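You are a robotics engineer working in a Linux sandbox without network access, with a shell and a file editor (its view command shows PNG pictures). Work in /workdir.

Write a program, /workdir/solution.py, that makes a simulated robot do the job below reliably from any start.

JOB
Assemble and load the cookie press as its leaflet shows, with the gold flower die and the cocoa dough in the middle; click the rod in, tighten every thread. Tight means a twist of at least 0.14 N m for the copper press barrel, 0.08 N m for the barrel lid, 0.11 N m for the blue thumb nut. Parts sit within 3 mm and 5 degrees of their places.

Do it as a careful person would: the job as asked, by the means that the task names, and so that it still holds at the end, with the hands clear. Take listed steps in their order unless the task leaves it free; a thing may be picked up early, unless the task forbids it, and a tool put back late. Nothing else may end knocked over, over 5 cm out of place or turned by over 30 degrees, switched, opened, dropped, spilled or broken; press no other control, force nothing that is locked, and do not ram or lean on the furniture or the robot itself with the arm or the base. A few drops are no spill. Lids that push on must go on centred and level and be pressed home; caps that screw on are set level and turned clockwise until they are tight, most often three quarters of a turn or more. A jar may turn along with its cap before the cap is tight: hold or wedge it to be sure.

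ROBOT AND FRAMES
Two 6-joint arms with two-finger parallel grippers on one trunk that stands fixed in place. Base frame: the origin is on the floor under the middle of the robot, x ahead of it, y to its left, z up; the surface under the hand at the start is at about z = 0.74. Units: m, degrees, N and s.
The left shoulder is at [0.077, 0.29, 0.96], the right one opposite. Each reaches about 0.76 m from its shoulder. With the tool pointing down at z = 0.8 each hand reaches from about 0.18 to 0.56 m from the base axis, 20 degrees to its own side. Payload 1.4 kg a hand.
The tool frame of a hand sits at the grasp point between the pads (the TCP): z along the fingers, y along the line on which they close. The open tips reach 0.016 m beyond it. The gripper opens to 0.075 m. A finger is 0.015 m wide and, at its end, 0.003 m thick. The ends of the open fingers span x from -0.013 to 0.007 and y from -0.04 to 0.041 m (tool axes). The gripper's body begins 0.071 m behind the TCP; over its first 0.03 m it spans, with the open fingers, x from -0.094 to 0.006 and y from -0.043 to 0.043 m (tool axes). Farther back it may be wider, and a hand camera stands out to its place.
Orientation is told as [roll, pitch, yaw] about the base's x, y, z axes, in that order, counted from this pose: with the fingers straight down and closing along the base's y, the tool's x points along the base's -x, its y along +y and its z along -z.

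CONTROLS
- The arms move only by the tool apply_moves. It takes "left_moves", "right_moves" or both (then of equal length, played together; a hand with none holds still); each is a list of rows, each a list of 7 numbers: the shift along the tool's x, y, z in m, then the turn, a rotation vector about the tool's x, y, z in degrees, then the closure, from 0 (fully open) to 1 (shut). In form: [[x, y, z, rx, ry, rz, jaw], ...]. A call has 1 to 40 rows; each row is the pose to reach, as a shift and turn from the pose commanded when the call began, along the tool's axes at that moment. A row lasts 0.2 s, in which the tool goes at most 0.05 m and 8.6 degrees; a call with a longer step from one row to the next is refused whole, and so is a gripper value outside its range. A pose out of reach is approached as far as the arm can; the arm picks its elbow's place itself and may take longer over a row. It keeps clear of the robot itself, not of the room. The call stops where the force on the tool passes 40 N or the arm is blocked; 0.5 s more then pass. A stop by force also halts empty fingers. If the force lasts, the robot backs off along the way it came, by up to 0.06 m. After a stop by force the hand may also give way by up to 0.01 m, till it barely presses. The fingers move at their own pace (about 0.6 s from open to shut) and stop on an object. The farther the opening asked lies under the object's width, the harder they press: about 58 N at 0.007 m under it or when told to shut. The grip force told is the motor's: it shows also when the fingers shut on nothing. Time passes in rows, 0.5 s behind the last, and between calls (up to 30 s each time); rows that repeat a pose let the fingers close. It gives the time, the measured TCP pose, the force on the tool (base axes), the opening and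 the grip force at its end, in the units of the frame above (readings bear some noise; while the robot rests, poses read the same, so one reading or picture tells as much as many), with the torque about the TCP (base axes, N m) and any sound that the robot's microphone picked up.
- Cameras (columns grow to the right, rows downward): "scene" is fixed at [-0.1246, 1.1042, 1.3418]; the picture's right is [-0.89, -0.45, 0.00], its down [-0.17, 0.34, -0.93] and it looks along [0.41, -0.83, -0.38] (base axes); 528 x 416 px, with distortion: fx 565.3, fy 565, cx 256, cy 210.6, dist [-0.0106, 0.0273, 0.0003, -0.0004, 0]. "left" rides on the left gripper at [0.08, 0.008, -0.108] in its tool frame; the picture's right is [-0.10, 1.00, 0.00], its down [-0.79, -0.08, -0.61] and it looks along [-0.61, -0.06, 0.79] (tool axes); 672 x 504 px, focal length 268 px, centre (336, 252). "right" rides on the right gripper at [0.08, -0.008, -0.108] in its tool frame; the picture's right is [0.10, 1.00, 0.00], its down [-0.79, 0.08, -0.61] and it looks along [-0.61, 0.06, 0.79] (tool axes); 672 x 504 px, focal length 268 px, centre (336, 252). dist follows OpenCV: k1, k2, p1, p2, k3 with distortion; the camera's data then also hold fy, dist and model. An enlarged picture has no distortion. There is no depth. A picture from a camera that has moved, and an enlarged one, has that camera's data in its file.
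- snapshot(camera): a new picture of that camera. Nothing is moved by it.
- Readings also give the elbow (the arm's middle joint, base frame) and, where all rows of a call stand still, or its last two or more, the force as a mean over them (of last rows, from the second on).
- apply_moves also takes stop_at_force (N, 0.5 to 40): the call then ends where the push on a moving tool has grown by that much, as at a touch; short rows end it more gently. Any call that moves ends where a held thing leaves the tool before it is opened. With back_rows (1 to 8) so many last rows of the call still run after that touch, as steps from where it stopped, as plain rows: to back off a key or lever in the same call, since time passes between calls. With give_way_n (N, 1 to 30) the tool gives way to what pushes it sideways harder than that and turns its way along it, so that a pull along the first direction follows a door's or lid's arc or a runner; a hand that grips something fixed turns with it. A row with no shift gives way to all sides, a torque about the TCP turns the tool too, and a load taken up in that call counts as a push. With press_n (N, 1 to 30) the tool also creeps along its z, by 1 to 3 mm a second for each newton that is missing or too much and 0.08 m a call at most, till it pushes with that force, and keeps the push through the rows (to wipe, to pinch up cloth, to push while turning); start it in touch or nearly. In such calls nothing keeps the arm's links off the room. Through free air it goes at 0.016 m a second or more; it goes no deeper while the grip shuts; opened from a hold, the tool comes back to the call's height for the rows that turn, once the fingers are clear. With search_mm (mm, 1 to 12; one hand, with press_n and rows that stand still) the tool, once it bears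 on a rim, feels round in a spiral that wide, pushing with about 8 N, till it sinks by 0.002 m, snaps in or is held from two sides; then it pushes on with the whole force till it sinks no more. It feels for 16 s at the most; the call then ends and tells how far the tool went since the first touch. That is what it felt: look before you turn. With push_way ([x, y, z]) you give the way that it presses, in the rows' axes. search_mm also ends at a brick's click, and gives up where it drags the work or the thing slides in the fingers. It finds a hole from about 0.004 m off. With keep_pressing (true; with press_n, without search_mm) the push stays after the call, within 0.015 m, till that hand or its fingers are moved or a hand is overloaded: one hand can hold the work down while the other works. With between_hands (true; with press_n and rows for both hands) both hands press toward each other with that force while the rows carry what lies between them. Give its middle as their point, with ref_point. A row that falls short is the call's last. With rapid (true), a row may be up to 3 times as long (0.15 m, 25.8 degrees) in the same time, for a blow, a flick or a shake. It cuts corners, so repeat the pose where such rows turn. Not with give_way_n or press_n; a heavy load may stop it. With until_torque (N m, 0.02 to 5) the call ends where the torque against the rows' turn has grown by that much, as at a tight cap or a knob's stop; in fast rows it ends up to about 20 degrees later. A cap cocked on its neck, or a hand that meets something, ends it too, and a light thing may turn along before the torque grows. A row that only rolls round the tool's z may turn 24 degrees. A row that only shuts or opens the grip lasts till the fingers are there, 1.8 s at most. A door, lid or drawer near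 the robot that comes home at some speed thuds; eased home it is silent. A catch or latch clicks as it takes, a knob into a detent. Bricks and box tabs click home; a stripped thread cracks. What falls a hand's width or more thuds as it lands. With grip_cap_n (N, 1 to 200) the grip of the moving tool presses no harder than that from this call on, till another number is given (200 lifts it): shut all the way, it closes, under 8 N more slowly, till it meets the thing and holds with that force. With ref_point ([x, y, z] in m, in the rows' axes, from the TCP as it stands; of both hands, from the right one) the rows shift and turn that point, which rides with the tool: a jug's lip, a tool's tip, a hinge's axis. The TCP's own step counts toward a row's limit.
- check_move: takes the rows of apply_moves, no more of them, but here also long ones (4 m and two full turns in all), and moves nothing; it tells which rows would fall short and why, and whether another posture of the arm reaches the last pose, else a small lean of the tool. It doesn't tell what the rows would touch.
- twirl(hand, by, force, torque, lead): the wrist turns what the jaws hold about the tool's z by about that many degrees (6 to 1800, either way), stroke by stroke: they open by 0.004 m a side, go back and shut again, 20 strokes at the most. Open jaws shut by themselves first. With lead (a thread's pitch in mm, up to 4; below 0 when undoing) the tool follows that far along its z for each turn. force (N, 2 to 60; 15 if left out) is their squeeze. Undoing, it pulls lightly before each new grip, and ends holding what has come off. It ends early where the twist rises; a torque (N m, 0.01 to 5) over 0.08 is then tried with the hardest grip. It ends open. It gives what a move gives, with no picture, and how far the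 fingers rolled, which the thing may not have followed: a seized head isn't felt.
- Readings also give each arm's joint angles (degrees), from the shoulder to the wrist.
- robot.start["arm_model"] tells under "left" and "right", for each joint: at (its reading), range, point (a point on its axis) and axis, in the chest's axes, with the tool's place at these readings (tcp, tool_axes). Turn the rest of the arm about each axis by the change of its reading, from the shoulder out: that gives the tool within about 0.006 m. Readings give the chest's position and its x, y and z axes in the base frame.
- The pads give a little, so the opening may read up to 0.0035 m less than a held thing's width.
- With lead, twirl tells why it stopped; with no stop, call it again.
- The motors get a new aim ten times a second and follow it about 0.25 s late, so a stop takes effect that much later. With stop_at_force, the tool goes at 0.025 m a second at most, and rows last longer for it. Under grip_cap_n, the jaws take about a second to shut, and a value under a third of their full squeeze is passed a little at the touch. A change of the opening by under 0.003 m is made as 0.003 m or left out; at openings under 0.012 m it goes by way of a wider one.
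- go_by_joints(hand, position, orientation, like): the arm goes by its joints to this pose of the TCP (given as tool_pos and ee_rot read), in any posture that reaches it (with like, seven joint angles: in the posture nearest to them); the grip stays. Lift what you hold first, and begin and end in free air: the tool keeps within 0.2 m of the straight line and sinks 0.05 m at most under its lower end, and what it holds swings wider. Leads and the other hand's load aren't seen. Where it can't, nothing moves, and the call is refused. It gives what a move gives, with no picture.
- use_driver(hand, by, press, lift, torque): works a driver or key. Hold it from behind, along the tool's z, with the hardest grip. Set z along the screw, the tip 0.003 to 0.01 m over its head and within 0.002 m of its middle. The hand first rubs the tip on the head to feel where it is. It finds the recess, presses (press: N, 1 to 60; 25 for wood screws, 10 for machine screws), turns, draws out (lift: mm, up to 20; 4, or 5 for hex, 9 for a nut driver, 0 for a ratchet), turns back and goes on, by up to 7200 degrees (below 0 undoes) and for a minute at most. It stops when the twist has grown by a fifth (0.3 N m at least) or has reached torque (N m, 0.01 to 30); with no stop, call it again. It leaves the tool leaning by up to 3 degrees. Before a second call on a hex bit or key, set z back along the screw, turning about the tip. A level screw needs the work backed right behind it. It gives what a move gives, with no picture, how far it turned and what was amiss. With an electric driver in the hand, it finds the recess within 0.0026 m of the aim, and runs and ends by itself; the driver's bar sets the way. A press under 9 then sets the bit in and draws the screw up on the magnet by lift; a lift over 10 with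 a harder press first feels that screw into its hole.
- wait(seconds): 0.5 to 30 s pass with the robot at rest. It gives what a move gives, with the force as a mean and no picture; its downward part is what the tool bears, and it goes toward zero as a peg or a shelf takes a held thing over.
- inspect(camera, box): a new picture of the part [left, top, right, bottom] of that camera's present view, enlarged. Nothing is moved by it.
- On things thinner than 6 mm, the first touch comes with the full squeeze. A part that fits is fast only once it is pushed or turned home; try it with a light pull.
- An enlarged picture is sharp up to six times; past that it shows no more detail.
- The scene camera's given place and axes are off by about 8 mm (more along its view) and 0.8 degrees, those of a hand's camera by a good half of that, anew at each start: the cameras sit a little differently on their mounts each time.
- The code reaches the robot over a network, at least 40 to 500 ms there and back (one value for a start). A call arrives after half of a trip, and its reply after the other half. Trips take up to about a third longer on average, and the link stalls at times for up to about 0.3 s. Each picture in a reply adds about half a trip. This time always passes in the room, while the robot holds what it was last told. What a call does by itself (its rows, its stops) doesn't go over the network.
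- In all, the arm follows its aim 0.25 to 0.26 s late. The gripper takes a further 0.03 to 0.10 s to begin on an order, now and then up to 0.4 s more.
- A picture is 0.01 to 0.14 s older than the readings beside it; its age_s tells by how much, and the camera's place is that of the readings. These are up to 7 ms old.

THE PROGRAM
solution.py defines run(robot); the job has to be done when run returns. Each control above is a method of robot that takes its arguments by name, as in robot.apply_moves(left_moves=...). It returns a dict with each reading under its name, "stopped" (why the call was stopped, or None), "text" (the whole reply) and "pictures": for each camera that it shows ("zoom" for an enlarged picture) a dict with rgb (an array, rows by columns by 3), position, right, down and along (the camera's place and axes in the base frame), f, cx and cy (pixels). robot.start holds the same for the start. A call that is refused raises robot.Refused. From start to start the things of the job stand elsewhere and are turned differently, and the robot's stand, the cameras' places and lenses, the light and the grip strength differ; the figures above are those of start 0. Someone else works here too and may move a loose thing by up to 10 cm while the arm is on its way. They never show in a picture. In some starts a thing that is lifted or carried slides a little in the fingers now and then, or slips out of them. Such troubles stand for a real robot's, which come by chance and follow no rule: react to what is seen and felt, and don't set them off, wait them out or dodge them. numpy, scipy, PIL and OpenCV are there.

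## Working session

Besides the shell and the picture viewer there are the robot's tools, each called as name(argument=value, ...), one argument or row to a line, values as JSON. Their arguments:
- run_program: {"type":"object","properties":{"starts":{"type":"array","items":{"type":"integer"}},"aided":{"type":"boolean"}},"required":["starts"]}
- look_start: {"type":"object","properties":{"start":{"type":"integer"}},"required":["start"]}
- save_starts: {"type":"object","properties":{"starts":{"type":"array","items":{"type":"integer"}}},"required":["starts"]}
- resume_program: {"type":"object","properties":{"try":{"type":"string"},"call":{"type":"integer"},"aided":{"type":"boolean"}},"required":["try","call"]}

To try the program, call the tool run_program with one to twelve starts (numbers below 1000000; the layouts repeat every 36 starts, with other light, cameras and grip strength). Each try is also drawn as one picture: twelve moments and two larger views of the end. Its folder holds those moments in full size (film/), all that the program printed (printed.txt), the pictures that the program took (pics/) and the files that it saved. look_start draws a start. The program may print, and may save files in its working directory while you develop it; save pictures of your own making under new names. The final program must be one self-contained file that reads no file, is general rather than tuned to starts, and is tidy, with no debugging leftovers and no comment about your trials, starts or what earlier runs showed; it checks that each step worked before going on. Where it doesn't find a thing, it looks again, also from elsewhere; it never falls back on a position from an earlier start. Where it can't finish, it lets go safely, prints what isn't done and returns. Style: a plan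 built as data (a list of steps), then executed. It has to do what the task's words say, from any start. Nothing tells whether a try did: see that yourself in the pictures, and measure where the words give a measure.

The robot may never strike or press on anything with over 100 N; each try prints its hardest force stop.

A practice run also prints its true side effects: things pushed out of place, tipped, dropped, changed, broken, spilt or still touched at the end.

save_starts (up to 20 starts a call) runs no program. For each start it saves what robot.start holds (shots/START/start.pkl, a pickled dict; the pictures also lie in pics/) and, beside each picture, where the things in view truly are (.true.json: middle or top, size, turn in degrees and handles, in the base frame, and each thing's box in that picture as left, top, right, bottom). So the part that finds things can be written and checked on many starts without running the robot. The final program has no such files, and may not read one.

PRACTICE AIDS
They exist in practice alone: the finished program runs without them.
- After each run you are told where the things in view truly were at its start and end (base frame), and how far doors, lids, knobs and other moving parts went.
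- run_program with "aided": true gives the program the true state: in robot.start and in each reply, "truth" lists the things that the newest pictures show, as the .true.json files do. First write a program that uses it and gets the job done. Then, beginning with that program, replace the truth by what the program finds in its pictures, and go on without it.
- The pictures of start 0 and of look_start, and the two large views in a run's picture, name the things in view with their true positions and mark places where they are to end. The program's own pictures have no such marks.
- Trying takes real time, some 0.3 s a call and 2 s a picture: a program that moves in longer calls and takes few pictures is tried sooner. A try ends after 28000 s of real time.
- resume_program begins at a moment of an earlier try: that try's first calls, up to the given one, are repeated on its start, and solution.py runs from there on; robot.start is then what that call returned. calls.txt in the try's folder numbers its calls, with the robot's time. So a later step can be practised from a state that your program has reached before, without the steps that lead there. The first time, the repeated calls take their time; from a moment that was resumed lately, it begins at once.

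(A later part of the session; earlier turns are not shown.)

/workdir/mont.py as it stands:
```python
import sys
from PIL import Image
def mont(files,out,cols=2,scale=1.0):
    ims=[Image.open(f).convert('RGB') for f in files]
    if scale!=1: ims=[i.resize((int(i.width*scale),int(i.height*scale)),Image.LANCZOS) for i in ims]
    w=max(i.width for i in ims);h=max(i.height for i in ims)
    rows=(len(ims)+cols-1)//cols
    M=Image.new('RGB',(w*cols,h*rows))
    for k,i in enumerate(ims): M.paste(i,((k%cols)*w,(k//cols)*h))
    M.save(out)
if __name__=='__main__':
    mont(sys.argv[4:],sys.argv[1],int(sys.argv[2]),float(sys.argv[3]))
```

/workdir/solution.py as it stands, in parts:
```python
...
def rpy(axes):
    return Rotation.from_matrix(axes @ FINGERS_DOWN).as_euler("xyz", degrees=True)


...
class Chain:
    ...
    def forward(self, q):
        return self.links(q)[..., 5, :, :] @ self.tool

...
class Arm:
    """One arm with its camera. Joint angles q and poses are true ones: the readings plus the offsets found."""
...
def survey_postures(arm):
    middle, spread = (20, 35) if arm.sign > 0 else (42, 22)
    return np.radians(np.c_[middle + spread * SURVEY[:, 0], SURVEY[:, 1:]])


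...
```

```bash
cd /workdir && ls exp && for f in m1 m4; do echo "#### $f"; cat exp/$f.py; done; for f in m20 m21 m24 m25 m26 m28; do echo "#### $f"; sed -n '36,$p' exp/$f.py; done
```

```text
common.py
dev.py
e2.py
e3.py
e4.py
e5.py
m1.py
m10.py
m11.py
m12.py
m13.py
m14.py
m15.py
m16.py
m17.py
m18.py
m19.py
m2.py
m20.py
m21.py
m22.py
m23.py
m24.py
m25.py
m26.py
m27.py
m28.py
m3.py
m4.py
m5.py
m6.py
m7.py
m8.py
m9.py
#### m1
def plan(H, arm, thing, grasps, rise, places, rise2, ignore=()):
    part = PARTS[thing.name]
    c1 = H.awkwardness(arm, thing.T @ grasps, rise, part.opening, ignore=(thing,) + tuple(ignore))
    best = None
    for k in np.argsort(c1)[:12]:
        if not np.isfinite(c1[k]): break
        c2 = H.awkwardness(arm, places @ grasps[k], rise2, part.opening, ignore=(thing,) + tuple(ignore))
        if best is None or c1[k] + c2.min() < best[0]: best = c1[k] + c2.min(), grasps[k], places[c2.argmin()]
    say('plan', thing.name, '%.2f' % best[0], rpy((thing.T @ best[1])[:3, :3]), rpy((best[2] @ best[1])[:3, :3]))
    return best[1:]
def named(W, n): return [t for t in W.things if t.name == n][0]
def run(robot):
    robot = begin(robot); W = World(robot); H = Hands(W)
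    W.things = true_things(robot.truth); true = [t.T.copy() for t in W.things]
    b = named(W, 'barrel')
    W.left.offsets = np.radians([0, -1, 1.7, -1.75, -1.05, -1.1]); W.right.offsets = np.radians([.35, .7, -.7, .75, 1.7, -1.5])
    sightings = []
    for arm in W.arms: say(arm.find_mount(arm.adopt(robot.start['pictures'][arm.side])))
    for arm in W.arms[::-1]:
        W.park(W.other(arm))
        for q in survey_postures(arm):
            W.travel(arm, arm.chain.forward(q)); p = arm.picture(); n = 0
            for t in W.things:
                if t.name in ('barrel', 'rod', 'plate', 'die holder', 'rod holder'): continue
                f = W.find(p, t, [.006, .006, .003, .01, .01, .01])
                if f and f.support > 0.5 and f.seen > 0.08: sightings.append((p, t, apply(inv(p.T), t.middle(f.T)))); n += 1
            say(arm.side, n, np.degrees(arm.q - q), np.degrees(arm.friction), np.degrees(arm.sag))
    t = time.time(); say('cal', W.calibrate(sightings), time.time() - t)
    for arm in W.arms: say(np.degrees(arm.offsets))
    for t, T in zip(W.things, true): say(t.name, (t.T[:3, 3] - T[:3, 3]) * 1000)
    save_state(H, 'survey')
    arm = W.left; foot = named(W, 'foot')
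    G, D = plan(H, arm, foot, upright_grasps(foot, PARTS['foot'], range(0, 360, 10), (0, 10, 20)), 0.03, spun(pose([0.35, 0.19, 0.74]), range(0, 360, 10)), 0.03)
    H.take(arm, foot, G, 0.03); say('width', arm.width, arm.squeeze)
    H.feel(arm, arm.picture(H.frame(foot, 0.005)))
    arm.slide(shifted(arm.tool, 0.03 * UP))
    H.feel(arm, arm.picture(H.frame(foot, 0.005)))
    W.travel(arm, shifted(D, 0.03 * UP) @ inv(foot.grip))
    arm.slide(shifted(D, 0.004 * UP) @ inv(foot.grip), within=0.001)
    for k in range(4):
        arm.slide(shifted(D, (0.002 - 0.002 * k) * UP) @ inv(foot.grip)); say('down', (W.pose_of(foot)[2, 3] - 0.74) * 1000, arm.force, np.degrees(arm.aim - arm.reading))
    H.let_go(arm, 0.03); H.spot(arm, foot); tell_truth('foot'); say(foot.T[:3, 3] * 1000)
    save_state(H, 'foot')
#### m4
def plan(H, arm, thing, grasps, rise, places, rise2, ignore=()):
    part = PARTS[thing.name]
    c1 = H.awkwardness(arm, thing.T @ grasps, rise, part.opening, ignore=(thing,) + tuple(ignore))
    best = None
    for k in np.argsort(c1)[:12]:
        if not np.isfinite(c1[k]): break
        c2 = H.awkwardness(arm, places @ grasps[k], rise2, part.opening, ignore=(thing,) + tuple(ignore))
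        if best is None or c1[k] + c2.min() < best[0]: best = c1[k] + c2.min(), grasps[k], places[c2.argmin()]
    say('plan', thing.name, '%.2f' % best[0], rpy((thing.T @ best[1])[:3, :3]), rpy((best[2] @ best[1])[:3, :3]))
    return best[1:]
def named(W, n): return [t for t in W.things if t.name == n][0]
def run(robot):
    robot = begin(robot); H = load_state(); W = H.world; arm = W.left
    foot = named(W, 'foot'); b = named(W, 'barrel'); Y = range(0, 360, 10)
    b.T = pose([0.529, 0.193, 0.7645], rot(UP * math.radians(89)) @ rot([0, math.radians(88.5), 0])) @ pose([0, 0, -0.056])
    G, D = plan(H, arm, b, lying_grasps(range(10, 71, 5)), 0.05, spun(shifted(foot.T, 0.028 * UP), Y), 0.03, ignore=(foot,)); say(G[:3, 3])
    H.take(arm, b, G, 0.05); say('width', arm.width, arm.squeeze)
    arm.slide(shifted(arm.tool, 0.06 * UP))
    side = (D @ inv(b.grip))[:3, 1]
    W.travel(arm, shifted(D, 0.025 * UP + 0.075 * side) @ inv(b.grip))
    p = arm.picture(); H.feel(arm, p); H.spot(arm, foot)
    D = pose([*foot.T[:2, 3], 0.74], D[:3, :3])
    arm.slide(shifted(D, 0.045 * UP) @ inv(b.grip))
    H.feel(arm, arm.picture(H.frame(b, 0.005)))
    arm.slide(shifted(D, 0.036 * UP) @ inv(b.grip), within=0.001, point=b.grip[:3, 3])
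    arm.picture(H.frame(b, 0.005)); tell_truth('foot', 'barrel'); say(W.pose_of(b)[:3, 3] * 1000, foot.T[:3, 3] * 1000)
    save_state(H, 'over')
    for k in range(4):
        arm.follow(arm.line(shifted(D, (0.031 - 0.004 * k) * UP) @ inv(b.grip)), 0.003, learn=False)
        say(W.pose_of(b)[:3, 3] * 1000, arm.force, arm.stopped)
    tell_truth('foot', 'barrel')
    H.let_go(arm, 0.09, 0.02); tell_truth('foot', 'barrel')
    b.T = pose(apply(foot.T, [0, 0, 0.029]))
    H.spot(arm, b, np.array([.004, .004, .004, .03, .03, .01]))
    save_state(H, 'in')
#### m20
#### m21
        say('h %.0f' % (h * 1000), miss, arm.force, heard(arm))
        if h in (0.192, 0.141): arm.picture(H.frame(lid, 0.01))
        if miss[2] > 3: break
    arm.picture(H.frame(lid, 0.01)); tell_truth('lid', 'rod', 'foot')
    H.let_go(arm, 0.012, 0.014); tell_truth('lid', 'rod', 'foot')
    save_state(H, 'lidon')
#### m24
def run(robot):
    robot = begin(robot); H = load_state(); W = H.world; arm = W.left; LOG.n = 526
    arm.note(robot.wait(seconds=0.5)); arm.jaw = 0; arm.lose_aim(); arm.regain_aim()
    press, rod, lid, h = [named(W, n) for n in ('foot', 'rod', 'lid', 'handle')]; Y = range(0, 360, 15)
    press.T = pose([0.379, 0.167, 0.742]); press.body.append((LID, pose([0, 0, 0.1245]))); W.things.remove(lid); W.things.remove(named(W, 'piston'))
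    rod.T = pose(apply(press.T, [0, 0, 0.119]), rot(UP * math.radians(120)))
    arm.slide(shifted(arm.tool, 0.03 * UP)); H.spot(arm, press); rod.T[:3, 3] = apply(press.T, [0, 0, 0.119]); part = PARTS['handle']
    G, D = plan(H, arm, h, upright_grasps(h, part, (0, 180), (-10, 0, 10, 20)), 0.035, spun(pose(apply(press.T, [0, 0, 0.215]), rod.T[:3, :3]), (0, 90, 180, 270)), 0.01)
    H.take(arm, h, G, 0.035); say('width', arm.width, arm.squeeze, heard(arm))
    arm.slide(shifted(arm.tool, 0.04 * UP))
    over_rod(H, arm, h, press, rod, D, np.arange(0.213, 0.195, -0.002), True)
    tell_truth('handle', 'rod')
    H.let_go(arm, 0.035, 0.014); h.T = pose(apply(press.T, [0, 0, 0.191]), h.T[:3, :3]); H.spot(arm, h, np.array([.002, .002, .003, .02, .02, .05])); tell_truth('handle', 'rod', 'foot')
    save_state(H, 'handle')
#### m25
def run(robot):
    robot = begin(robot); H = load_state(); W = H.world; arm = W.left; B = W.right
    press, rod, h, nut = [named(W, n) for n in ('foot', 'rod', 'handle', 'nut')]; Y = range(0, 360, 15)
    H.spot(arm, press); H.spot(arm, h, np.array([.003, .003, .002, .01, .01, .1])); h.T = pose(h.T[:3, 3], rot(swing(h.T[:3, 2], UP)) @ h.T[:3, :3])
    G = upright_grasps(h, PARTS['handle'], (0, 180), (0,)); G = G[np.argmin([gap(h.T @ g, arm.tool)[1] for g in G])]
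    arm.slide(shifted(h.T @ G, 0.03 * UP)); arm.slide(shifted(h.T @ G, 0.002 * UP), within=0.001); arm.set_jaw(0, 15); say(arm.force)
    arm.follow(arc(arm, h.T[:3, 3], 28), 0.01); say(arm.force); arm.set_jaw(0.04); arm.slide(shifted(arm.tool, 0.04 * UP))
    h.T = turned(h.T, -UP * math.radians(28), h.T[:3, 3]); rod.T = turned(rod.T, -UP * math.radians(28), rod.T[:3, 3])
    part = PARTS['nut']
    G, D = plan(H, arm, nut, upright_grasps(nut, part, Y, (0, 10, 20)), 0.035, spun(shifted(press.T, 0.215 * UP), Y), 0.01)
    H.take(arm, nut, G, 0.035); say('width', arm.width, arm.squeeze, heard(arm))
    arm.slide(shifted(arm.tool, 0.04 * UP))
    over_rod(H, arm, nut, press, rod, D, np.arange(0.213, 0.204, -0.002))
    tell_truth('nut', 'rod')
    H.let_go(arm, 0.035, 0.014); nut.T = pose(apply(press.T, [0, 0, 0.207])); H.spot(arm, nut, np.array([.002, .002, .003, .03, .03, .01])); tell_truth('nut', 'handle')
    say((nut.T[:3, 3] - press.T[:3, 3]) * 1000)
    save_state(H, 'nuton')
#### m26
def run(robot):
    robot = begin(robot); H = load_state(); W = H.world; arm = W.left; B = W.right
    press, rod, h, nut = [named(W, n) for n in ('foot', 'rod', 'handle', 'nut')]
    h.T = pose(apply(press.T, [0, 0, 0.191]), rot(UP * math.radians(99))); nut.T = pose(apply(press.T, [0, 0, 0.21]))
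    H.spot(arm, h, np.array([.003, .003, .001, .01, .01, .1])); c = h.T[:3, 3].copy(); yaw = math.degrees(math.atan2(h.T[1, 0], h.T[0, 0]))
    W.things.remove(rod); W.things.remove(h); W.things.remove(nut)
    press.body += [(SHAFT, pose([0, 0, 0.119])), (HANDLE, inv(press.T) @ h.T)]; W.things.append(nut)
    way = c - arm.base; az = math.degrees(math.atan2(way[1], way[0]))
    G = lambda y: pose([*c[:2], nut.T[2, 3]]) @ upright_grasps(nut, PARTS['nut'], [y], (0,))[0]
    W.travel(arm, shifted(G(az + 105), 0.03 * UP))
    ax = hand_axes(yaw, -92); hold = pose([0, 0, 0.197] - 0.034 * heading(yaw) - ax @ [0.001, 0, 0.010], ax)
    at = lambda back: shifted(hold, press.T[:3, 3] - back * heading(yaw))
    say('room', np.degrees(B.chain.solve(np.array([at(0), at(0.04)]))[1]))
    B.jaw = 1 - 0.04 / 0.0751; W.travel(B, at(0.04)); mine = press.T.copy()
    H.spot(B, press, np.array([.005, .005, .005, .01, .01, .01])); B.slide(at(0.012))
    H.spot(B, press, np.array([.002, .002, .002, .01, .01, .01])); B.slide(at(0), within=0.001); B.set_jaw(0, 40); say('hold', B.width, B.force, B.torque)
    B.picture(); press.T = mine; tell_truth('handle', 'foot', 'nut')
    ys = az + np.arange(105, -106, -5); q = arm.chain.solve(np.array([shifted(G(y), -0.005 * UP) for y in ys]))[0]
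    A, ra = arm.balls(q, 0.04); C, rc = B.balls(B.q); d = (np.linalg.norm(A[:, :, None] - C, axis=-1) - ra[:, None] - rc).min((1, 2)); say((d * 1000).round())
    sweep = 5 * (np.argmax(d < 0.005) - 1) if (d < 0.005).any() else 210
    save_state(H, 'held')
    for k in range(12):
        arm.slide(G(az + 105), within=0.0012, point=(0, 0, 0.012)); arm.set_jaw(0, 25); say('width', arm.width, arm.force, arm.torque, heard(arm))
        start = arm.tool
        for part in range(2):
            arm.follow(arc(arm, c, sweep / 2, start=turned(start, -UP * math.radians(part * sweep / 2), c)), 0.02, steady=True, until_torque=0.15)
            say('stroke', (arm.tool[:3, 3] - start[:3, 3]) * 1000, arm.force, arm.torque, B.force, B.torque, heard(arm), yaws('handle', 'nut'))
            if arm.stopped: break
        if arm.stopped: break
        arm.set_jaw(0.04); arm.follow(arc(arm, c, sweep, start=G(az + 105))[::-1], 0.03, steady=True)
    for k in range(4):
        arm.follow(arc(arm, c, 2 + k), 0.005, steady=True); B.note(robot.wait(seconds=0.5))
        say('more', rpy(arm.tool[:3, :3]), arm.force, arm.torque, B.torque, heard(arm), yaws('handle', 'nut'))
    arm.send(np.array([arm.reading + arm.sag])); arm.way = np.zeros(6); arm.set_jaw(0.04); arm.slide(shifted(arm.tool, 0.04 * UP))
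    B.set_jaw(0.04); B.slide(shifted(B.tool, -0.05 * heading(yaw))); tell_truth('handle', 'foot', 'nut', 'rod')
#### m28
def run(robot):
    robot = begin(robot); H = load_state(); W = H.world; arm = W.left; B = W.right; LOG.n = 618
    press, nut = [named(W, n) for n in ('foot', 'nut')]
    c = apply(press.T @ press.body[-1][1], [0, 0, 0]); way = c - arm.base; az = math.degrees(math.atan2(way[1], way[0]))
    G = lambda y: pose([*c[:2], nut.T[2, 3]]) @ upright_grasps(nut, PARTS['nut'], [y], (0,))[0]
    sweep = 110
    for k in range(24):
        arm.slide(G(az + 105), within=0.0015, point=(0, 0, 0.012)); arm.set_jaw(0, 20); f0 = arm.force
        start = arm.tool
        arm.follow(arc(arm, c, sweep), 0.02 if k < 3 else 0.05, steady=True, until_torque=0.2, **({} if k < 3 else {'rapid': True}))
        say(k, f0, (arm.tool[:3, 3] - start[:3, 3]) * 1000, arm.force, arm.torque, heard(arm), yaws('handle', 'nut')['nut'] if k % 3 == 2 or arm.stopped else '')
        if arm.stopped: break
        nut.T = shifted(nut.T, -0.001 * sweep / 360 * UP)
        arm.set_jaw(0.038); arm.follow(arc(arm, c, sweep, start=G(az + 105))[::-1], 0.07, steady=True, rapid=True)
    for k in range(3):
        arm.follow(arc(arm, c, 1.5 + k), 0.005, steady=True); B.note(robot.wait(seconds=0.5))
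        say('more', rpy(arm.tool[:3, :3]), arm.force, arm.torque, B.torque, heard(arm), yaws('handle', 'nut'))
    arm.send(np.array([arm.reading + arm.sag])); arm.way = np.zeros(6); arm.set_jaw(0.04); arm.slide(shifted(arm.tool, 0.025 * UP))
    B.set_jaw(0.04); B.slide(shifted(B.tool, -0.05 * heading(99))); tell_truth('handle', 'foot', 'nut', 'rod')
```

```bash
cd /workdir && cat t24.py; python3 -c "
import json
d=json.load(open('shots/3/pics/000_scene.true.json')) if __import__('os').path.exists('shots/3/pics/000_scene.true.json') else None
print(json.dumps(d)[:3000])"; ls shots/3 shots/3/pics; ls runs | tail -70 | tr '\n' ' '
```

```text
from dv import *
def truth(s):
    out={}
    for f in glob.glob(f'shots/{s}/pics/*.true.json'):
        for t in json.load(open(f))['things']: out[(t['name'],tuple(t['centre']))]=t
    return list(out.values())
COL={'foot':(0,60,220),'lid':(0,160,255),'nut':(0,0,120),'die':(230,190,0),'barrel':(220,100,30),'handle':(90,40,20),'piston':(120,120,120),'rod':(255,0,255),'honey':(220,180,120),'cocoa':(60,30,0)}
if __name__=='__main__':
  imgs=[]
  for s in range(36):
    img=np.full((220,250,3),255,np.uint8); P=lambda x,y:np.int32(np.c_[(0.68-np.asarray(y))*225,(0.98-np.asarray(x))*225])
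    for b in (0.3,-0.3):
        for r in (0.35,0.5,0.65): cv2.circle(img,tuple(P(0.06,b)[0].tolist()),int(r*225),(225,225,225),1)
    for t in truth(s):
        n=NAMES.get(t['name']); c=t['centre']; sz=t['size']
        if n=='barrel': sz=[0.112,0.05]
        a=math.radians(t['yaw']); R=np.array([[math.cos(a),-math.sin(a)],[math.sin(a),math.cos(a)]])
        col=COL.get(n,(0,170,0) if n else (255,0,0))
        if n in('foot','lid','nut','die','piston','honey','cocoa','plate','other die','rod'): cv2.circle(img,tuple(P(*c[:2])[0].tolist()),max(2,int(sz[0]*112)),col,-1 if n in COL else 1)
        else:
            p=rectangle(*sz[:2])@R.T+c[:2]; (cv2.fillPoly(img,[P(*p.T)],col) if n in COL else cv2.polylines(img,[P(*p.T)],True,col))
    cv2.putText(img,str(s),(2,14),0,0.5,(0,0,0)); cv2.rectangle(img,(0,0),(249,219),(0,0,0)); imgs.append(img)
  savemont(imgs,cols=6)
{"time_s": 0.0, "things": [{"name": "cookie press foot", "centre": [0.469, 0.137, 0.756], "size": [0.08, 0.08, 0.033], "yaw": 152.0, "tilt": 0, "foot_top_z": [0.74, 0.773], "box": [248, 220, 268, 235]}, {"name": "flower die", "centre": [0.485, 0.322, 0.763], "size": [0.047, 0.047, 0.007], "yaw": -90.0, "tilt": 0, "foot_top_z": [0.76, 0.767], "box": [237, 206, 248, 211]}, {"name": "honey dough round", "centre": [0.497, -0.088, 0.759], "size": [0.039, 0.039, 0.03], "yaw": -91.0, "tilt": 0, "foot_top_z": [0.744, 0.773], "box": [285, 242, 296, 253]}, {"name": "cocoa dough round", "centre": [0.436, -0.051, 0.759], "size": [0.039, 0.039, 0.03], "yaw": -91.0, "tilt": 0, "foot_top_z": [0.744, 0.773], "box": [266, 241, 277, 253]}, {"name": "honey dough round", "centre": [0.435, -0.122, 0.759], "size": [0.039, 0.039, 0.03], "yaw": -91.0, "tilt": 0, "foot_top_z": [0.744, 0.773], "box": [274, 248, 285, 260]}, {"name": "press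 piston", "centre": [0.423, 0.422, 0.753], "size": [0.041, 0.041, 0.026], "yaw": -57.0, "tilt": 0, "foot_top_z": [0.74, 0.766], "box": [215, 202, 224, 210]}, {"name": "press handle", "centre": [0.675, 0.021, 0.746], "size": [0.088, 0.02, 0.012], "yaw": 65.0, "tilt": 0, "foot_top_z": [0.74, 0.752], "box": [314, 224, 321, 237]}, {"name": "copper press barrel", "centre": [0.598, 0.19, 0.765], "size": [0.053, 0.053, 0.112], "yaw": -47.0, "tilt": 88, "foot_top_z": [0.737, 0.793], "box": [265, 206, 295, 222]}, {"name": "piston rod", "centre": [0.588, -0.04, 0.795], "size": [0.01, 0.01, 0.094], "yaw": -88.0, "tilt": 0, "foot_top_z": [0.748, 0.842], "box": [305, 217, 307, 235]}, {"name": "barrel lid", "centre": [0.37, 0.24, 0.751], "size": [0.057, 0.057, 0.022], "yaw": 87.0, "tilt": 0, "foot_top_z": [0.74, 0.762], "box": [217, 220, 232, 228]}, {"name": "blue thumb nut", "centre": [0.482, 0.036, 0.748], "size": [0.026, 0.026, 0.017], "yaw": 32.0, "tilt": 0, "foot_top_z": [0.74, 0.757], "box": [269, 235, 275, 241]}, {"name": "star die", "centre": [0.405, 0.322, 0.763], "size": [0.047, 0.047, 0.007], "yaw": -90.0, "tilt": 0, "foot_top_z": [0.76, 0.767], "box": [219, 209, 230, 215]}, {"name": "dough plate", "centre": [0.456, -0.087, 0.746], "size": [0.166, 0.166, 0.011], "yaw": -91.0, "tilt": 0, "foot_top_z": [0.74, 0.751], "box": [258, 242, 304, 263]}, {"name": "die holder", "centre": [0.485, 0.322, 0.75], "size": [0.06, 0.236, 0.02], "yaw": -90.0, "tilt": 0, "foot_top_z": [0.74, 0.76], "box": [214, 206, 267, 221]}, {"name": "sugar bee", "centre": [0.595, 0.51, 0.764], "size": [0.023, 0.014, 0.034], "yaw": 0.0, "tilt": 0, "foot_top_z": [0.747, 0.781]}, {"name": "ribbon die", "centre": [0.565, 0.322, 0.763], "size": [0.047, 0.047, 0.007], "yaw": -90.0, "tilt": 0, "foot_top_z": [0.76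, 0.767], "box": [253, 203, 264, 208]}]}
shots/3:
pics
start.pkl

shots/3/pics:
000_left.json
000_left.png
000_left.true.json
000_right.json
000_right.png
000_right.true.json
000_scene.json
000_scene.png
000_scene.true.json
003_start0 004_start0 005_start0 005_start36 006_start0 007_start0 008_start0 009_start0 010_start0 011_start0 012_start0 013_start0 014_start0 015_start0 016_start0 017_start0 018_start0 019_start0 020_start0 021_start0 022_start0 023_start0 024_start0 025_start0 026_start0 027_start0 028_start0 029_start0 030_start0 031_start0 032_start0 033_start0 034_start0 035_start0 036_start0 037_start0 038_start0 039_start0 040_start0 041_start0 042_start0 043_start0 044_start0 045_start0 046_start0 047_start0 048_start0 049_start0 050_start0 051_start0 052_start0 053_start0 054_start0 055_start0 056_start0 057_start0 058_start0 
```

```bash
cd /workdir && cat exp/m20.py; echo; echo '#### m21'; cat exp/m21.py | tail -25; echo '### m23'; tail -28 exp/m23.py; echo '### m18'; tail -32 exp/m18.py; echo '### m17'; tail -28 exp/m17.py
```

```text
def plan(H, arm, thing, grasps, rise, places, rise2, ignore=()):
    part = PARTS[thing.name]
    c1 = H.awkwardness(arm, thing.T @ grasps, rise, part.opening, ignore=(thing,) + tuple(ignore))
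    best = None
    for k in np.argsort(c1)[:12]:
        if not np.isfinite(c1[k]): break
        c2 = H.awkwardness(arm, places @ grasps[k], rise2, part.opening, ignore=(thing,) + tuple(ignore))
        if best is None or c1[k] + c2.min() < best[0]: best = c1[k] + c2.min(), grasps[k], places[c2.argmin()]
    say('plan', thing.name, '%.2f' % best[0], rpy((thing.T @ best[1])[:3, :3]), rpy((best[2] @ best[1])[:3, :3]))
    return best[1:]
def named(W, n): return [t for t in W.things if t.name == n][0]
def heard(arm): return [l for l in arm.text.split('\n') if not l.startswith(('left', 'right', 'chest', 't:', 'truth'))]
def run(robot):
    robot = begin(robot); H = load_state(); W = H.world; arm = W.left
    rod = named(W, 'rod')
    pt = np.array([-0.044, 0, -0.071]); R = hand_axes(-15); top = apply(rod.T, [0, 0, 0.094])
    at = lambda h: pose(top + h * UP - R @ pt, R)
    arm.follow(arm.line(at(0.085)), 0.02); arm.slide(at(0.012), within=0.001, point=pt)
    for d in np.arange(0.010, 0.04, 0.002):
        arm.slide(at(0.012), within=0.0015, point=pt); arm.relax(); a = arm.aim
        down = arm.chain.solve(shifted(arm.chain.forward(a), -d * UP))[0]
        arm.send(np.array([down, a]))
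        say('tap %.0f' % (d * 1000), (apply(arm.tool, pt) - top) * 1000, arm.force, heard(arm))
        if heard(arm): break
    arm.slide(at(0.09)); tell_truth('rod', 'piston')

#### m21
    say([t.name for t in W.things]); say(press.T[:3, 3] * 1000, rod.T[:3, 3] * 1000, len(press.body))
    rod.T = pose(apply(press.T, [0, 0, 0.119]), rot(UP * math.radians(-67)))
    part = PARTS['lid']; part.tip = 0.007
    G, D = plan(H, arm, lid, upright_grasps(lid, part, Y, (0, 10, 20, 30)), 0.035, spun(shifted(press.T, 0.215 * UP), Y), 0.01)
    H.take(arm, lid, G, 0.035); say('width', arm.width, arm.squeeze, heard(arm))
    arm.slide(shifted(arm.tool, 0.04 * UP)); H.feel(arm, arm.picture(H.frame(lid, 0.005)))
    side = (D @ inv(lid.grip))[:3, 0] * [1, 1, 0]
    W.travel(arm, shifted(D, 0.008 * UP - 0.04 * side) @ inv(lid.grip))
    p = arm.picture(np.vstack([H.frame(lid, 0.005), H.frame(rod, 0.005)])); H.feel(arm, p)
    H.spot(arm, press); H.spot(arm, rod, np.array([.003, .003, .001, .02, .02, .1]))
    top = apply(rod.T, [0, 0, 0.094]); say('top', (top - press.T[:3, 3]) * 1000)
    save_state(H, 'lidside')
    R = W.pose_of(lid)[:3, :3]; R = rot(swing(R[:, 2], UP)) @ R
    at = lambda h: pose([*(top + (press.T[:3, 3] - top) * np.clip((0.19 - h) / 0.05, 0, 1))[:2], TABLE + h], R) @ inv(lid.grip)
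    arm.slide(at(0.217)); arm.slide(at(0.204), within=0.0008, point=lid.grip[:3, 3])
    arm.picture(H.frame(lid, 0.01))
    for h in [0.2, 0.196, 0.192, 0.188, 0.184, 0.178, 0.17, 0.16, 0.15, 0.141, 0.138, 0.135, 0.132, 0.129, 0.126, 0.123]:
        arm.follow(arm.line(at(h)), 0.003, learn=False)
        miss = (W.pose_of(lid)[:3, 3] - (at(h) @ lid.grip)[:3, 3]) * 1000
        say('h %.0f' % (h * 1000), miss, arm.force, heard(arm))
        if h in (0.192, 0.141): arm.picture(H.frame(lid, 0.01))
        if miss[2] > 3: break
    arm.picture(H.frame(lid, 0.01)); tell_truth('lid', 'rod', 'foot')
    H.let_go(arm, 0.012, 0.014); tell_truth('lid', 'rod', 'foot')
    save_state(H, 'lidon')
### m23
    LOG.snapshot(camera='scene')
    return {NAMES[t['name']]: (t['yaw'], t['foot_top_z'][0], *t['centre'][:2]) for t in LOG.truth or [] if NAMES.get(t['name']) in names}
def run(robot):
    robot = begin(robot); H = load_state(); W = H.world; arm = W.left
    press, rod, b = named(W, 'foot'), named(W, 'rod'), named(W, 'lid'); part = PARTS['lid']; part.tip = 0.007
    b.T = pose(apply(press.T, [0, 0, 0.131])); way = b.T[:3, 3] - arm.base; az = math.degrees(math.atan2(way[1], way[0]))
    G = upright_grasps(b, part, [az + 108], (0,))[0]
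    arm.set_jaw(0.072); W.travel(arm, shifted(b.T @ G, 0.014 * UP)); say(np.degrees(arm.q))
    H.spot(arm, b, np.array([.004, .004, .002, .01, .01, .01])); b.T = pose(b.T[:3, 3])
    for k in range(6):
        arm.slide(b.T @ G, within=0.0012, point=(0, 0, 0.012)); arm.set_jaw(0, 40); say('width', arm.width, arm.force, arm.torque)
        if k == 0: H.spot(arm, b, np.array([.002, .002, .002, .01, .01, .01])); b.T = pose(b.T[:3, 3])
        c = b.T[:3, 3]; grip = inv(arm.tool) @ b.T
        path = arc(arm, c, 216, drop=0.003)
        arm.follow([arm.q] , 0.02, steady=True, push=22); say('pressed', arm.tool[:3, 3] * 1000, arm.force, arm.torque, heard(arm))
        arm.follow(path, 0.03, steady=True, push=22, until_torque=0.25)
        now = arm.tool @ grip
        say('stroke', now[:3, 3] * 1000, rpy(arm.tool[:3, :3]), arm.force, arm.torque, heard(arm), yaws('foot', 'lid', 'barrel'))
        if arm.stopped: break
        arm.send(np.array([arm.reading + arm.sag])); arm.way = np.zeros(6); arm.set_jaw(0.072); b.T = shifted(b.T, -0.0018 * UP)
        arm.follow(arc(arm, c, 216, start=b.T @ G)[::-1], 0.03, steady=True)
    c = now[:3, 3]
    for k in range(5):
        arm.follow(arc(arm, c, 3 + k), 0.005, steady=True, push=22)
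        say('more', rpy(arm.tool[:3, :3]), arm.force, arm.torque, heard(arm), yaws('foot', 'lid', 'barrel'))
    arm.send(np.array([arm.reading + arm.sag])); arm.way = np.zeros(6); arm.set_jaw(0.072); arm.slide(shifted(arm.tool, 0.1 * UP), speed=0.02); arm.regain_aim()
    say(yaws('foot', 'lid', 'barrel', 'rod'))
    save_state(H, 'lidtight')
### m18
    c1 = H.awkwardness(arm, thing.T @ grasps, rise, part.opening, ignore=(thing,) + tuple(ignore))
    best = None
    for k in np.argsort(c1)[:12]:
        if not np.isfinite(c1[k]): break
        c2 = H.awkwardness(arm, places @ grasps[k], rise2, part.opening, ignore=(thing,) + tuple(ignore))
        if best is None or c1[k] + c2.min() < best[0]: best = c1[k] + c2.min(), grasps[k], places[c2.argmin()]
    say('plan', thing.name, '%.2f' % best[0], rpy((thing.T @ best[1])[:3, :3]), rpy((best[2] @ best[1])[:3, :3]))
    return best[1:]
def named(W, n): return [t for t in W.things if t.name == n][0]
def heard(arm): return [l for l in arm.text.split('\n') if not l.startswith(('left', 'right', 'chest', 't:', 'truth'))]
def run(robot):
    robot = begin(robot); H = load_state(); W = H.world; arm = W.left; LOG.n = 342
    press = named(W, 'foot'); piston = named(W, 'piston'); rod = arm.held
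    arm.note(robot.wait(seconds=0.5)); arm.aim = arm.chain.solve(arm.chain.forward(arm.reading))[0] + np.radians([0, .8, .5, 0, 0, 0])
    arm.set_jaw(0.04); arm.held = rod.grip = None; rod.T = pose(apply(piston.T, [0, 0, 0.012]), rod.T[:3, :3])
    arm.slide(shifted(arm.tool, 0.08 * UP)); arm.regain_aim(); arm.set_jaw(0.0751); tell_truth('rod', 'piston')
    save_state(H, 'rodloose')
    pt = np.array([-0.044, 0, -0.071]); R = hand_axes(-15); top = apply(rod.T, [0, 0, 0.094])
    at = lambda h: pose(top + h * UP - R @ pt, R)
    arm.follow(arm.line(at(0.085)), 0.02); arm.slide(at(0.012), within=0.001, point=pt); arm.picture()
    for h in np.arange(0.009, -0.02, -0.003):
        arm.follow(arm.line(at(h)), 0.002, learn=False); d = (apply(arm.tool, pt) - top) * 1000
        say('%.0f' % (h * 1000), d, arm.force, heard(arm))
        if d[2] - h * 1000 > 3 or heard(arm): break
    for F in np.arange(4, 27, 1.5):
        h = apply(arm.tool, pt)[2] - top[2]; q = arm.chain.solve(at(h))[0]; b = arm.bearing(q, pt, F)
        arm.send(np.array([q - arm.offsets + arm.sag + b + 0.5 * arm.friction * np.sign(b)] * 3))
        say('F', F, (apply(arm.tool, pt) - top) * 1000, arm.force, heard(arm))
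        if heard(arm): break
    arm.picture(); tell_truth('rod', 'piston', 'foot')
    arm.slide(at(0.09)); tell_truth('rod', 'piston')
    save_state(H, 'rod')
### m17
    best = None
    for k in np.argsort(c1)[:12]:
        if not np.isfinite(c1[k]): break
        c2 = H.awkwardness(arm, places @ grasps[k], rise2, part.opening, ignore=(thing,) + tuple(ignore))
        if best is None or c1[k] + c2.min() < best[0]: best = c1[k] + c2.min(), grasps[k], places[c2.argmin()]
    say('plan', thing.name, '%.2f' % best[0], rpy((thing.T @ best[1])[:3, :3]), rpy((best[2] @ best[1])[:3, :3]))
    return best[1:]
def named(W, n): return [t for t in W.things if t.name == n][0]
def heard(arm): return [l for l in arm.text.split('\n') if not l.startswith(('left', 'right', 'chest', 't:', 'truth'))]
def run(robot):
    robot = begin(robot); H = load_state(); W = H.world; arm = W.left
    press = named(W, 'foot'); piston = named(W, 'piston'); rod = arm.held
    T = W.pose_of(rod); T = turned(shifted(T, [-0.0018, 0, 0.001]), [0, -0.03, 0], T[:3, 3]); rod.grip = inv(arm.tool) @ T; pt = rod.grip[:3, 3]
    at = lambda h: pose(apply(piston.T, [0, 0, h]), rot(swing(T[:3, 2], UP)) @ T[:3, :3]) @ inv(rod.grip)
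    arm.slide(at(0.029), within=0.0005, point=pt); say(W.pose_of(rod)[:3, 3] * 1000, piston.T[:3, 3] * 1000); tell_truth('rod', 'piston')
    for h in np.arange(0.027, 0.008, -0.002):
        arm.follow(arm.line(at(h)), 0.002, learn=False); d = (W.pose_of(rod)[:3, 3] - piston.T[:3, 3]) * 1000
        say('%.0f' % (h * 1000), d, arm.force, heard(arm))
        if d[2] - h * 1000 > 3: break
    arm.picture(H.frame(piston, 0.005)); tell_truth('rod', 'piston')
    for F in np.arange(3, 20, 1.0):
        h = W.pose_of(rod)[2, 3] - piston.T[2, 3]; q = arm.chain.solve(at(h))[0]; b = arm.bearing(q, pt, F)
        arm.send(np.array([q - arm.offsets + arm.sag + b + 0.5 * arm.friction * np.sign(b)] * 3))
        say('F', F, (W.pose_of(rod)[:3, 3] - piston.T[:3, 3]) * 1000, arm.force, heard(arm))
        if heard(arm): break
    tell_truth('rod', 'piston', 'foot')
    H.let_go(arm, 0.07); tell_truth('rod', 'piston')
    save_state(H, 'rod')
```

View /workdir/start0/pics/000_scene.png

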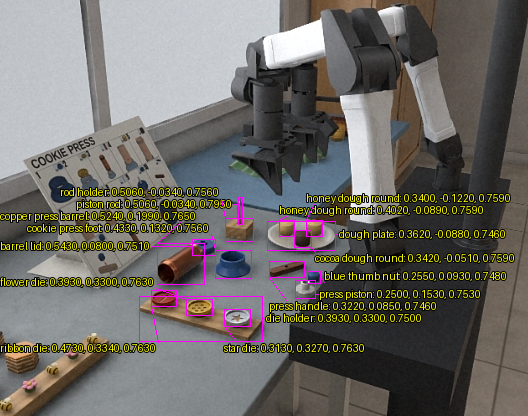

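```bash
cd /workdir && ls runs/005_start36 runs/005_start36/pics | head -60 | tr '\n' ' '; python3 mont.py v/a.png 4 0.6 $(ls runs/005_start36/pics/*.png | grep -v scene | head -16)
```

```text
runs/005_start36: calls.txt cams.pkl film film.png log.pkl pics printed.txt q_left.pkl q_right.pkl solution.py  runs/005_start36/pics: 000_left.json 000_left.png 000_right.json 000_right.png 000_scene.json 000_scene.png 004_left.json 004_left.png 008_left.json 008_left.png 011_left.json 011_left.png 015_left.json 015_left.png 018_left.json 018_left.png 022_left.json 022_left.png 025_left.json 025_left.png 029_left.json 029_left.png 032_left.json 032_left.png 036_left.json 036_left.png 039_left.json 039_left.png 043_left.json 043_left.png 046_left.json 046_left.png 050_left.json 050_left.png 053_left.json 053_left.png 057_left.json 057_left.png 060_left.json 060_left.png 064_left.json 064_left.png 067_left.json 067_left.png 071_left.json 071_left.png 074_left.json 
```

```bash
cd /workdir && grep -l "state survey" runs/*/printed.txt; stat -c '%y %n' runs/005_start0/log.pkl runs/005_start36/log.pkl runs/005_start0/solution.py runs/005_start36/solution.py runs/005_start0/pics/004_left.png runs/005_start36/pics/004_left.png; R=$(dirname $(grep -l "state survey" runs/*/printed.txt | tail -1)); python3 mont.py v/a.png 4 0.6 $(ls $R/pics/*.png | grep -v scene | grep -v 000_ | head -16); cat > t25.py <<'E'
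from dv import *
for s in range(0,36,4):
    d=pickle.load(open(f'shots/{s}/start.pkl','rb')); print(s,d['left_tool_pos'],d['right_tool_pos'],d['chest position'], d['pictures']['left']['f'], d['pictures']['right']['f'])
class R: start=d
a=Arm(R,'left'); b=Arm(R,'right')
for arm in (a,b):
    for q in survey_postures(arm): T=arm.chain.forward(q); print(T[:3,3]*1000,rpy(T[:3,:3]))
E
python3 t25.py
```

```text
runs/011_start0/printed.txt
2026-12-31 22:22:19.904725852 +0000 runs/005_start0/log.pkl
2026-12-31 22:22:31.460726274 +0000 runs/005_start36/log.pkl
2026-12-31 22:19:50.066001638 +0000 runs/005_start0/solution.py
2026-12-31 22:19:51.155632423 +0000 runs/005_start36/solution.py
1970-01-01 00:00:00.000000000 +0000 runs/005_start0/pics/004_left.png
1970-01-01 00:00:00.000000000 +0000 runs/005_start36/pics/004_left.png
0 [0.3047, 0.1321, 0.9692] [0.321, -0.0904, 0.9692] [-0.0, -0.0002, 0.9601] 267.6 267.6
4 [0.3176, 0.1077, 0.9694] [0.312, -0.1143, 0.9692] [0.0, 0.0002, 0.9598] 267.6 267.6
8 [0.3018, 0.1418, 0.996] [0.2988, -0.1491, 0.9982] [0.0, 0.0001, 0.96] 267.6 267.6
12 [0.2869, 0.1701, 0.9944] [0.32, -0.0898, 0.9693] [0.0001, -0.0, 0.96] 267.6 267.6
16 [0.3106, 0.2427, 0.9687] [0.2676, -0.0544, 0.9685] [-0.0001, -0.0001, 0.96] 267.6 267.6
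20 [0.2979, 0.1476, 0.9968] [0.3457, -0.1921, 0.9688] [0.0001, 0.0, 0.9602] 267.6 267.6
24 [0.3483, 0.2504, 0.9688] [0.2666, -0.0593, 0.9685] [0.0, -0.0001, 0.96] 267.6 267.6
28 [0.3018, 0.1407, 0.9694] [0.3007, -0.1419, 0.9911] [-0.0001, 0.0001, 0.9601] 267.6 267.6
32 [0.3599, 0.2695, 0.9695] [0.2923, -0.4156, 0.9663] [-0.0002, 0.0, 0.9597] 267.6 267.6
[247.45  32.08 966.59] [ -0.     1.   -54.98]
[404.99  51.21 933.4 ] [  6.6    7.59 -98.95]
[484.73 192.52 901.77] [-0.    0.   45.52]
[451.94  74.39 924.72] [ -8.    -9.   -26.98]
[416.79 364.1  952.98] [ 0.31 -0.95 -9.98]
[492.16 387.54 895.56] [ -3.82 -15.34 -82.3 ]
[345.43  52.61 908.5 ] [  9.55 -15.28  49.42]
[317.49 223.77 963.25] [ -0.    12.   -16.48]
[203.2   -5.86 966.54] [ 0.    1.01 64.03]
[340.66  19.94 933.35] [ -6.59   7.6  111.91]
[394.96 -17.39 901.73] [ -0.01   0.01 -19.57]
[354.63  43.37 924.67] [ 8.   -8.99 46.43]
[ 395.64 -162.43  952.93] [-0.3  -0.95 42.43]
[ 468.08 -132.34  895.53] [  3.83 -15.34 116.05]
[275.86  10.05 908.48] [ -9.56 -15.28 -35.16]
[ 266.37 -127.81  963.21] [ 0.   12.01 39.83]
```

View /workdir/v/a.png

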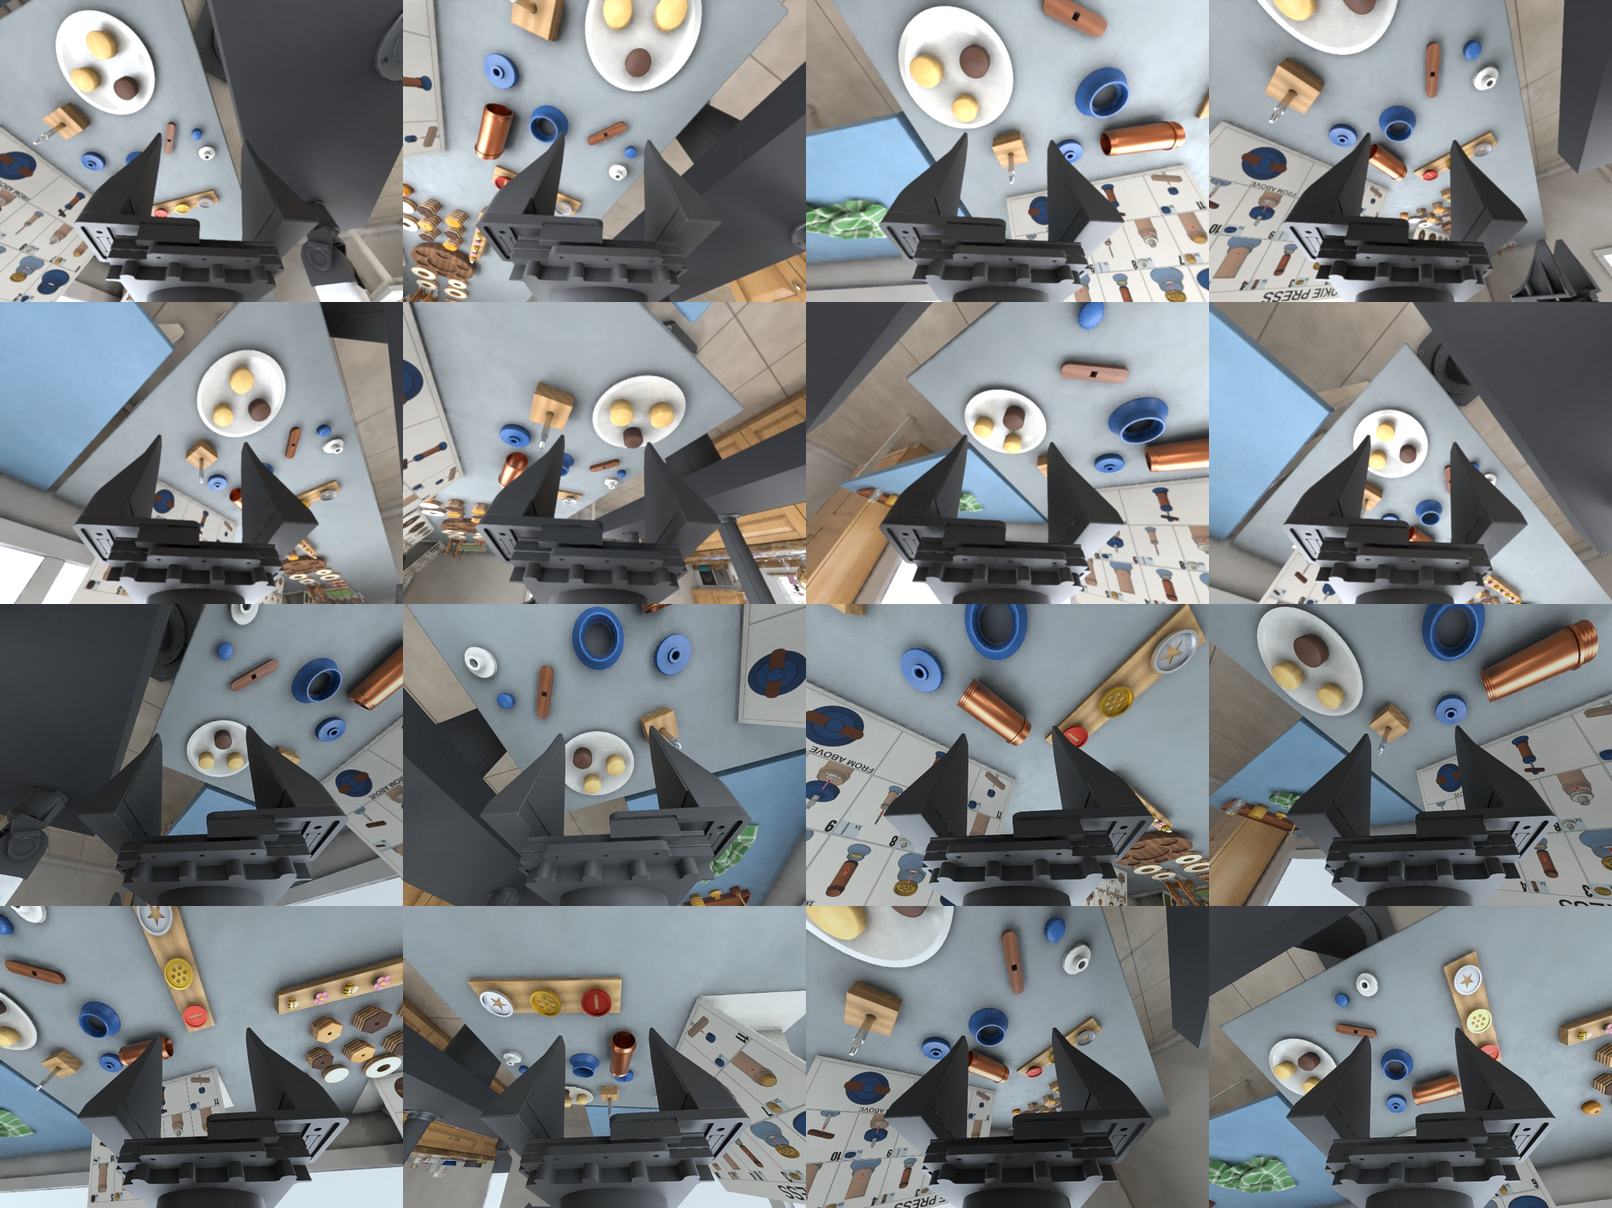

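```bash
cd /workdir && cat t8.py | head -60; cat errm.py | head -50
```

```text
from dv import *
H=loadstate('runs/011_start0/state_survey.pkl'); W=H.world
D=pickle.load(open('runs/005_start0/cams.pkl','rb'))
for arm in W.arms:
    E=[e for e in D if e[0]==arm.side and e[5]>0.38 and e[7]>=5]
    q=np.array([arm.chain.solve(e[3]@inv(arm.told_mount))[0] for e in E]); C=np.array([e[4] for e in E])
    P=arm.chain.forward(q+arm.offsets)@arm.mount
    dR=np.degrees(rotvec(P[:,:3,:3]@C[:,:3,:3].transpose(0,2,1))); a=np.array([0,0,0.15,1]); dp=((P@a)-(C@a))[:,:3]*1000
    print(arm.side,'mount',(arm.mount[:3,3]-arm.told_mount[:3,3])*1000,np.degrees(rotvec(arm.mount[:3,:3]@arm.told_mount[:3,:3].T)))
    print(' rot mean',dR.mean(0),'sd',dR.std(0),'pos mean',dp.mean(0),'sd',dp.std(0))
    print(' q range',np.degrees(q.min(0)),np.degrees(q.max(0)))
    # richer models on the known camera poses
    Lk=arm.chain.links(q); c=arm.chain
    pts=[(1,(c.points[1]+c.points[2])/2,1.4),(2,(c.points[2]+c.points[3])/2,1.0),(3,(c.points[3]+c.wrist)/2,.45),(4,c.wrist,.4),(5,apply(c.tool,[-0.035,0,-0.1]),.9)]
    t=np.zeros(q.shape)
    for j in range(6):
        ax=Lk[:,j,:3,:3]@c.axes[j]; p=Lk[:,j,:3,:3]@c.points[j]+Lk[:,j,:3,3]
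        for k,Pt,m in pts:
            if k>=j: t[:,j]+=(np.cross(Lk[:,k,:3,:3]@Pt+Lk[:,k,:3,3]-p,[0,0,-9.81*m])*ax).sum(1)
    print(' tau mean',t.mean(0),'sd',t.std(0))
    arm.mount=arm.told_mount; f=Fake('runs/011_start0'); arm.width=0.0751; arm.find_mount(arm.adopt(f.start['pictures'][arm.side])); M=arm.mount
    for name,use in (('offsets+mountrot',[1,1,0,0,0,0]),('+base',[1,1,1,0,0,0]),('+sag',[1,1,0,1,0,0]),('+mountpos',[1,1,0,0,1,0]),('+gain',[1,1,0,0,0,1]),('sag+gain',[1,1,0,1,0,1]),('all',[1,1,1,1,1,1])):
        mask=np.repeat(use,[6,3,6,6,3,6])
        def res(x):
            x=x*mask; P=pose(x[9:12],rot(x[12:15]))@c.forward(q+x[:6]+x[15:21]*t+x[24:30]*(q-q.mean(0)))@pose(x[21:24],rot(x[6:9]))@M
            return ((P@a)-(C@a))[:,:3],rotvec(P[:,:3,:3]@C[:,:3,:3].transpose(0,2,1))
        a=np.array([0,0,0.25,1])
        x=optimize.least_squares(lambda x:np.r_[res(x)[0].ravel()/0.001,res(x)[1].ravel()/0.004,x/0.03],np.zeros(30),loss='soft_l1').x*mask
        print(' ',name,np.sqrt((res(x)[0]**2).mean(0))*1000,np.degrees(np.sqrt((res(x)[1]**2).mean(0))),'dq',np.degrees(x[:6]),'mr',np.degrees(x[6:9]),*[s for s,u in zip((('base',x[9:12]*1000,np.degrees(x[12:15])),('sag',np.degrees(x[15:21])),('mp',x[21:24]*1000),('gain',x[24:30]*100)),use[2:]) if u])
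from dv import *
def tool_of(r, h): return pose(r[h + '_tool_pos'], hand_axes(*r[h + '_ee_rot'][::-1]))
for run in sys.argv[1:]:
    L=loadlog(run); d=L[0][3]; chest=pose(d['chest position'],np.array(d['chest axes']).T)
    D=pickle.load(open(run+'/cams.pkl','rb'))
    for h in ('left','right'):
        c=Chain(d['arm_model'][h],chest); E=[e for e in D if e[0]==h and e[5]>0.38 and e[7]>=5]
        M=np.mean([inv(tool_of(e[1],h))@e[3] for e in E],0); u,_,v=np.linalg.svd(M[:3,:3]); M[:3,:3]=u@v
        q=np.array([c.solve(e[3]@inv(M))[0] for e in E]); C=np.array([e[4] for e in E])
        qc=np.array([c.solve(pose(e[2]['position'],hand_axes(*e[2]['orientation'][::-1])))[0] for e in E])
        print(run,h,len(E),'mount',M[:3,3],M[:3,:3].T.ravel())
        print(' cmd-read rms',np.degrees((qc-q).std(0)),'mean',np.degrees((qc-q).mean(0)),'max',np.degrees(np.abs(qc-q).max(0)))
        Lk=c.links(q)
        # gravity torque proxies
        def tau(q):
            Lk=c.links(q); pts=[(1,(c.points[1]+c.points[2])/2,1.4),(2,(c.points[2]+c.points[3])/2,1.0),(3,(c.points[3]+c.wrist)/2,.45),(4,c.wrist,.4),(5,apply(c.tool,[-0.035,0,-0.1]),.9)]
            out=np.zeros(q.shape)
            for j in range(6):
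                ax=Lk[:,j,:3,:3]@c.axes[j]; p=Lk[:,j,:3,:3]@c.points[j]+Lk[:,j,:3,3]
                for k,P,m in pts:
                    if k>=j: out[:,j]+=(np.cross(Lk[:,k,:3,:3]@P+Lk[:,k,:3,3]-p,[0,0,-9.81*m])*ax).sum(1)
            return out
        t=tau(q); sg=np.sign(qc-q)
        def model(x,mode):
            dq=x[:6]+0*q
            if mode>=1: dq=dq+x[12:18]*t
            if mode>=2: dq=dq+x[18:24]*np.tanh(t/0.03)*[0,0,0,1,1,1]+x[24:30]*sg
            if mode>=3: dq=dq+x[30:36]*(q-q.mean(0))
            return c.forward(q+dq)@M@pose(x[6:9],rot(x[9:12]))
        def res(x,mode):
            P=model(x,mode); dR=Rotation.from_matrix(C[:,:3,:3]@P[:,:3,:3].transpose(0,2,1)).as_rotvec()
            a=np.array([0,0,0.25,1]); return ((C@a)-(P@a))[:,:3],dR
        for mode in range(4):
            f=lambda x:np.r_[res(x,mode)[0].ravel()/0.001,res(x,mode)[1].ravel()/0.004,x/0.05]
            x=optimize.least_squares(f,np.zeros(36),loss='soft_l1').x; a,b=res(x,mode)
            print(' mode',mode,'pos rms mm',a.std(0)*1000,'rot',np.degrees(b.std(0)),'\n    dq',np.degrees(x[:6]),'mount',x[6:9]*1000,np.degrees(x[9:12]))
            if mode>=1: print('    ',np.degrees(x[12:12+6*[0,1,3,4][mode]]))
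        x=optimize.least_squares(lambda x:np.r_[res(x,1)[0].ravel()/0.001,res(x,1)[1].ravel()/0.004,x/0.05],np.zeros(36),loss='soft_l1').x
        qt=c.solve(C@inv(M@pose(x[6:9],rot(x[9:12]))))[0]
        pickle.dump((q,qt,t,qc),open(f'{run}/q_{h}.pkl','wb'))
```

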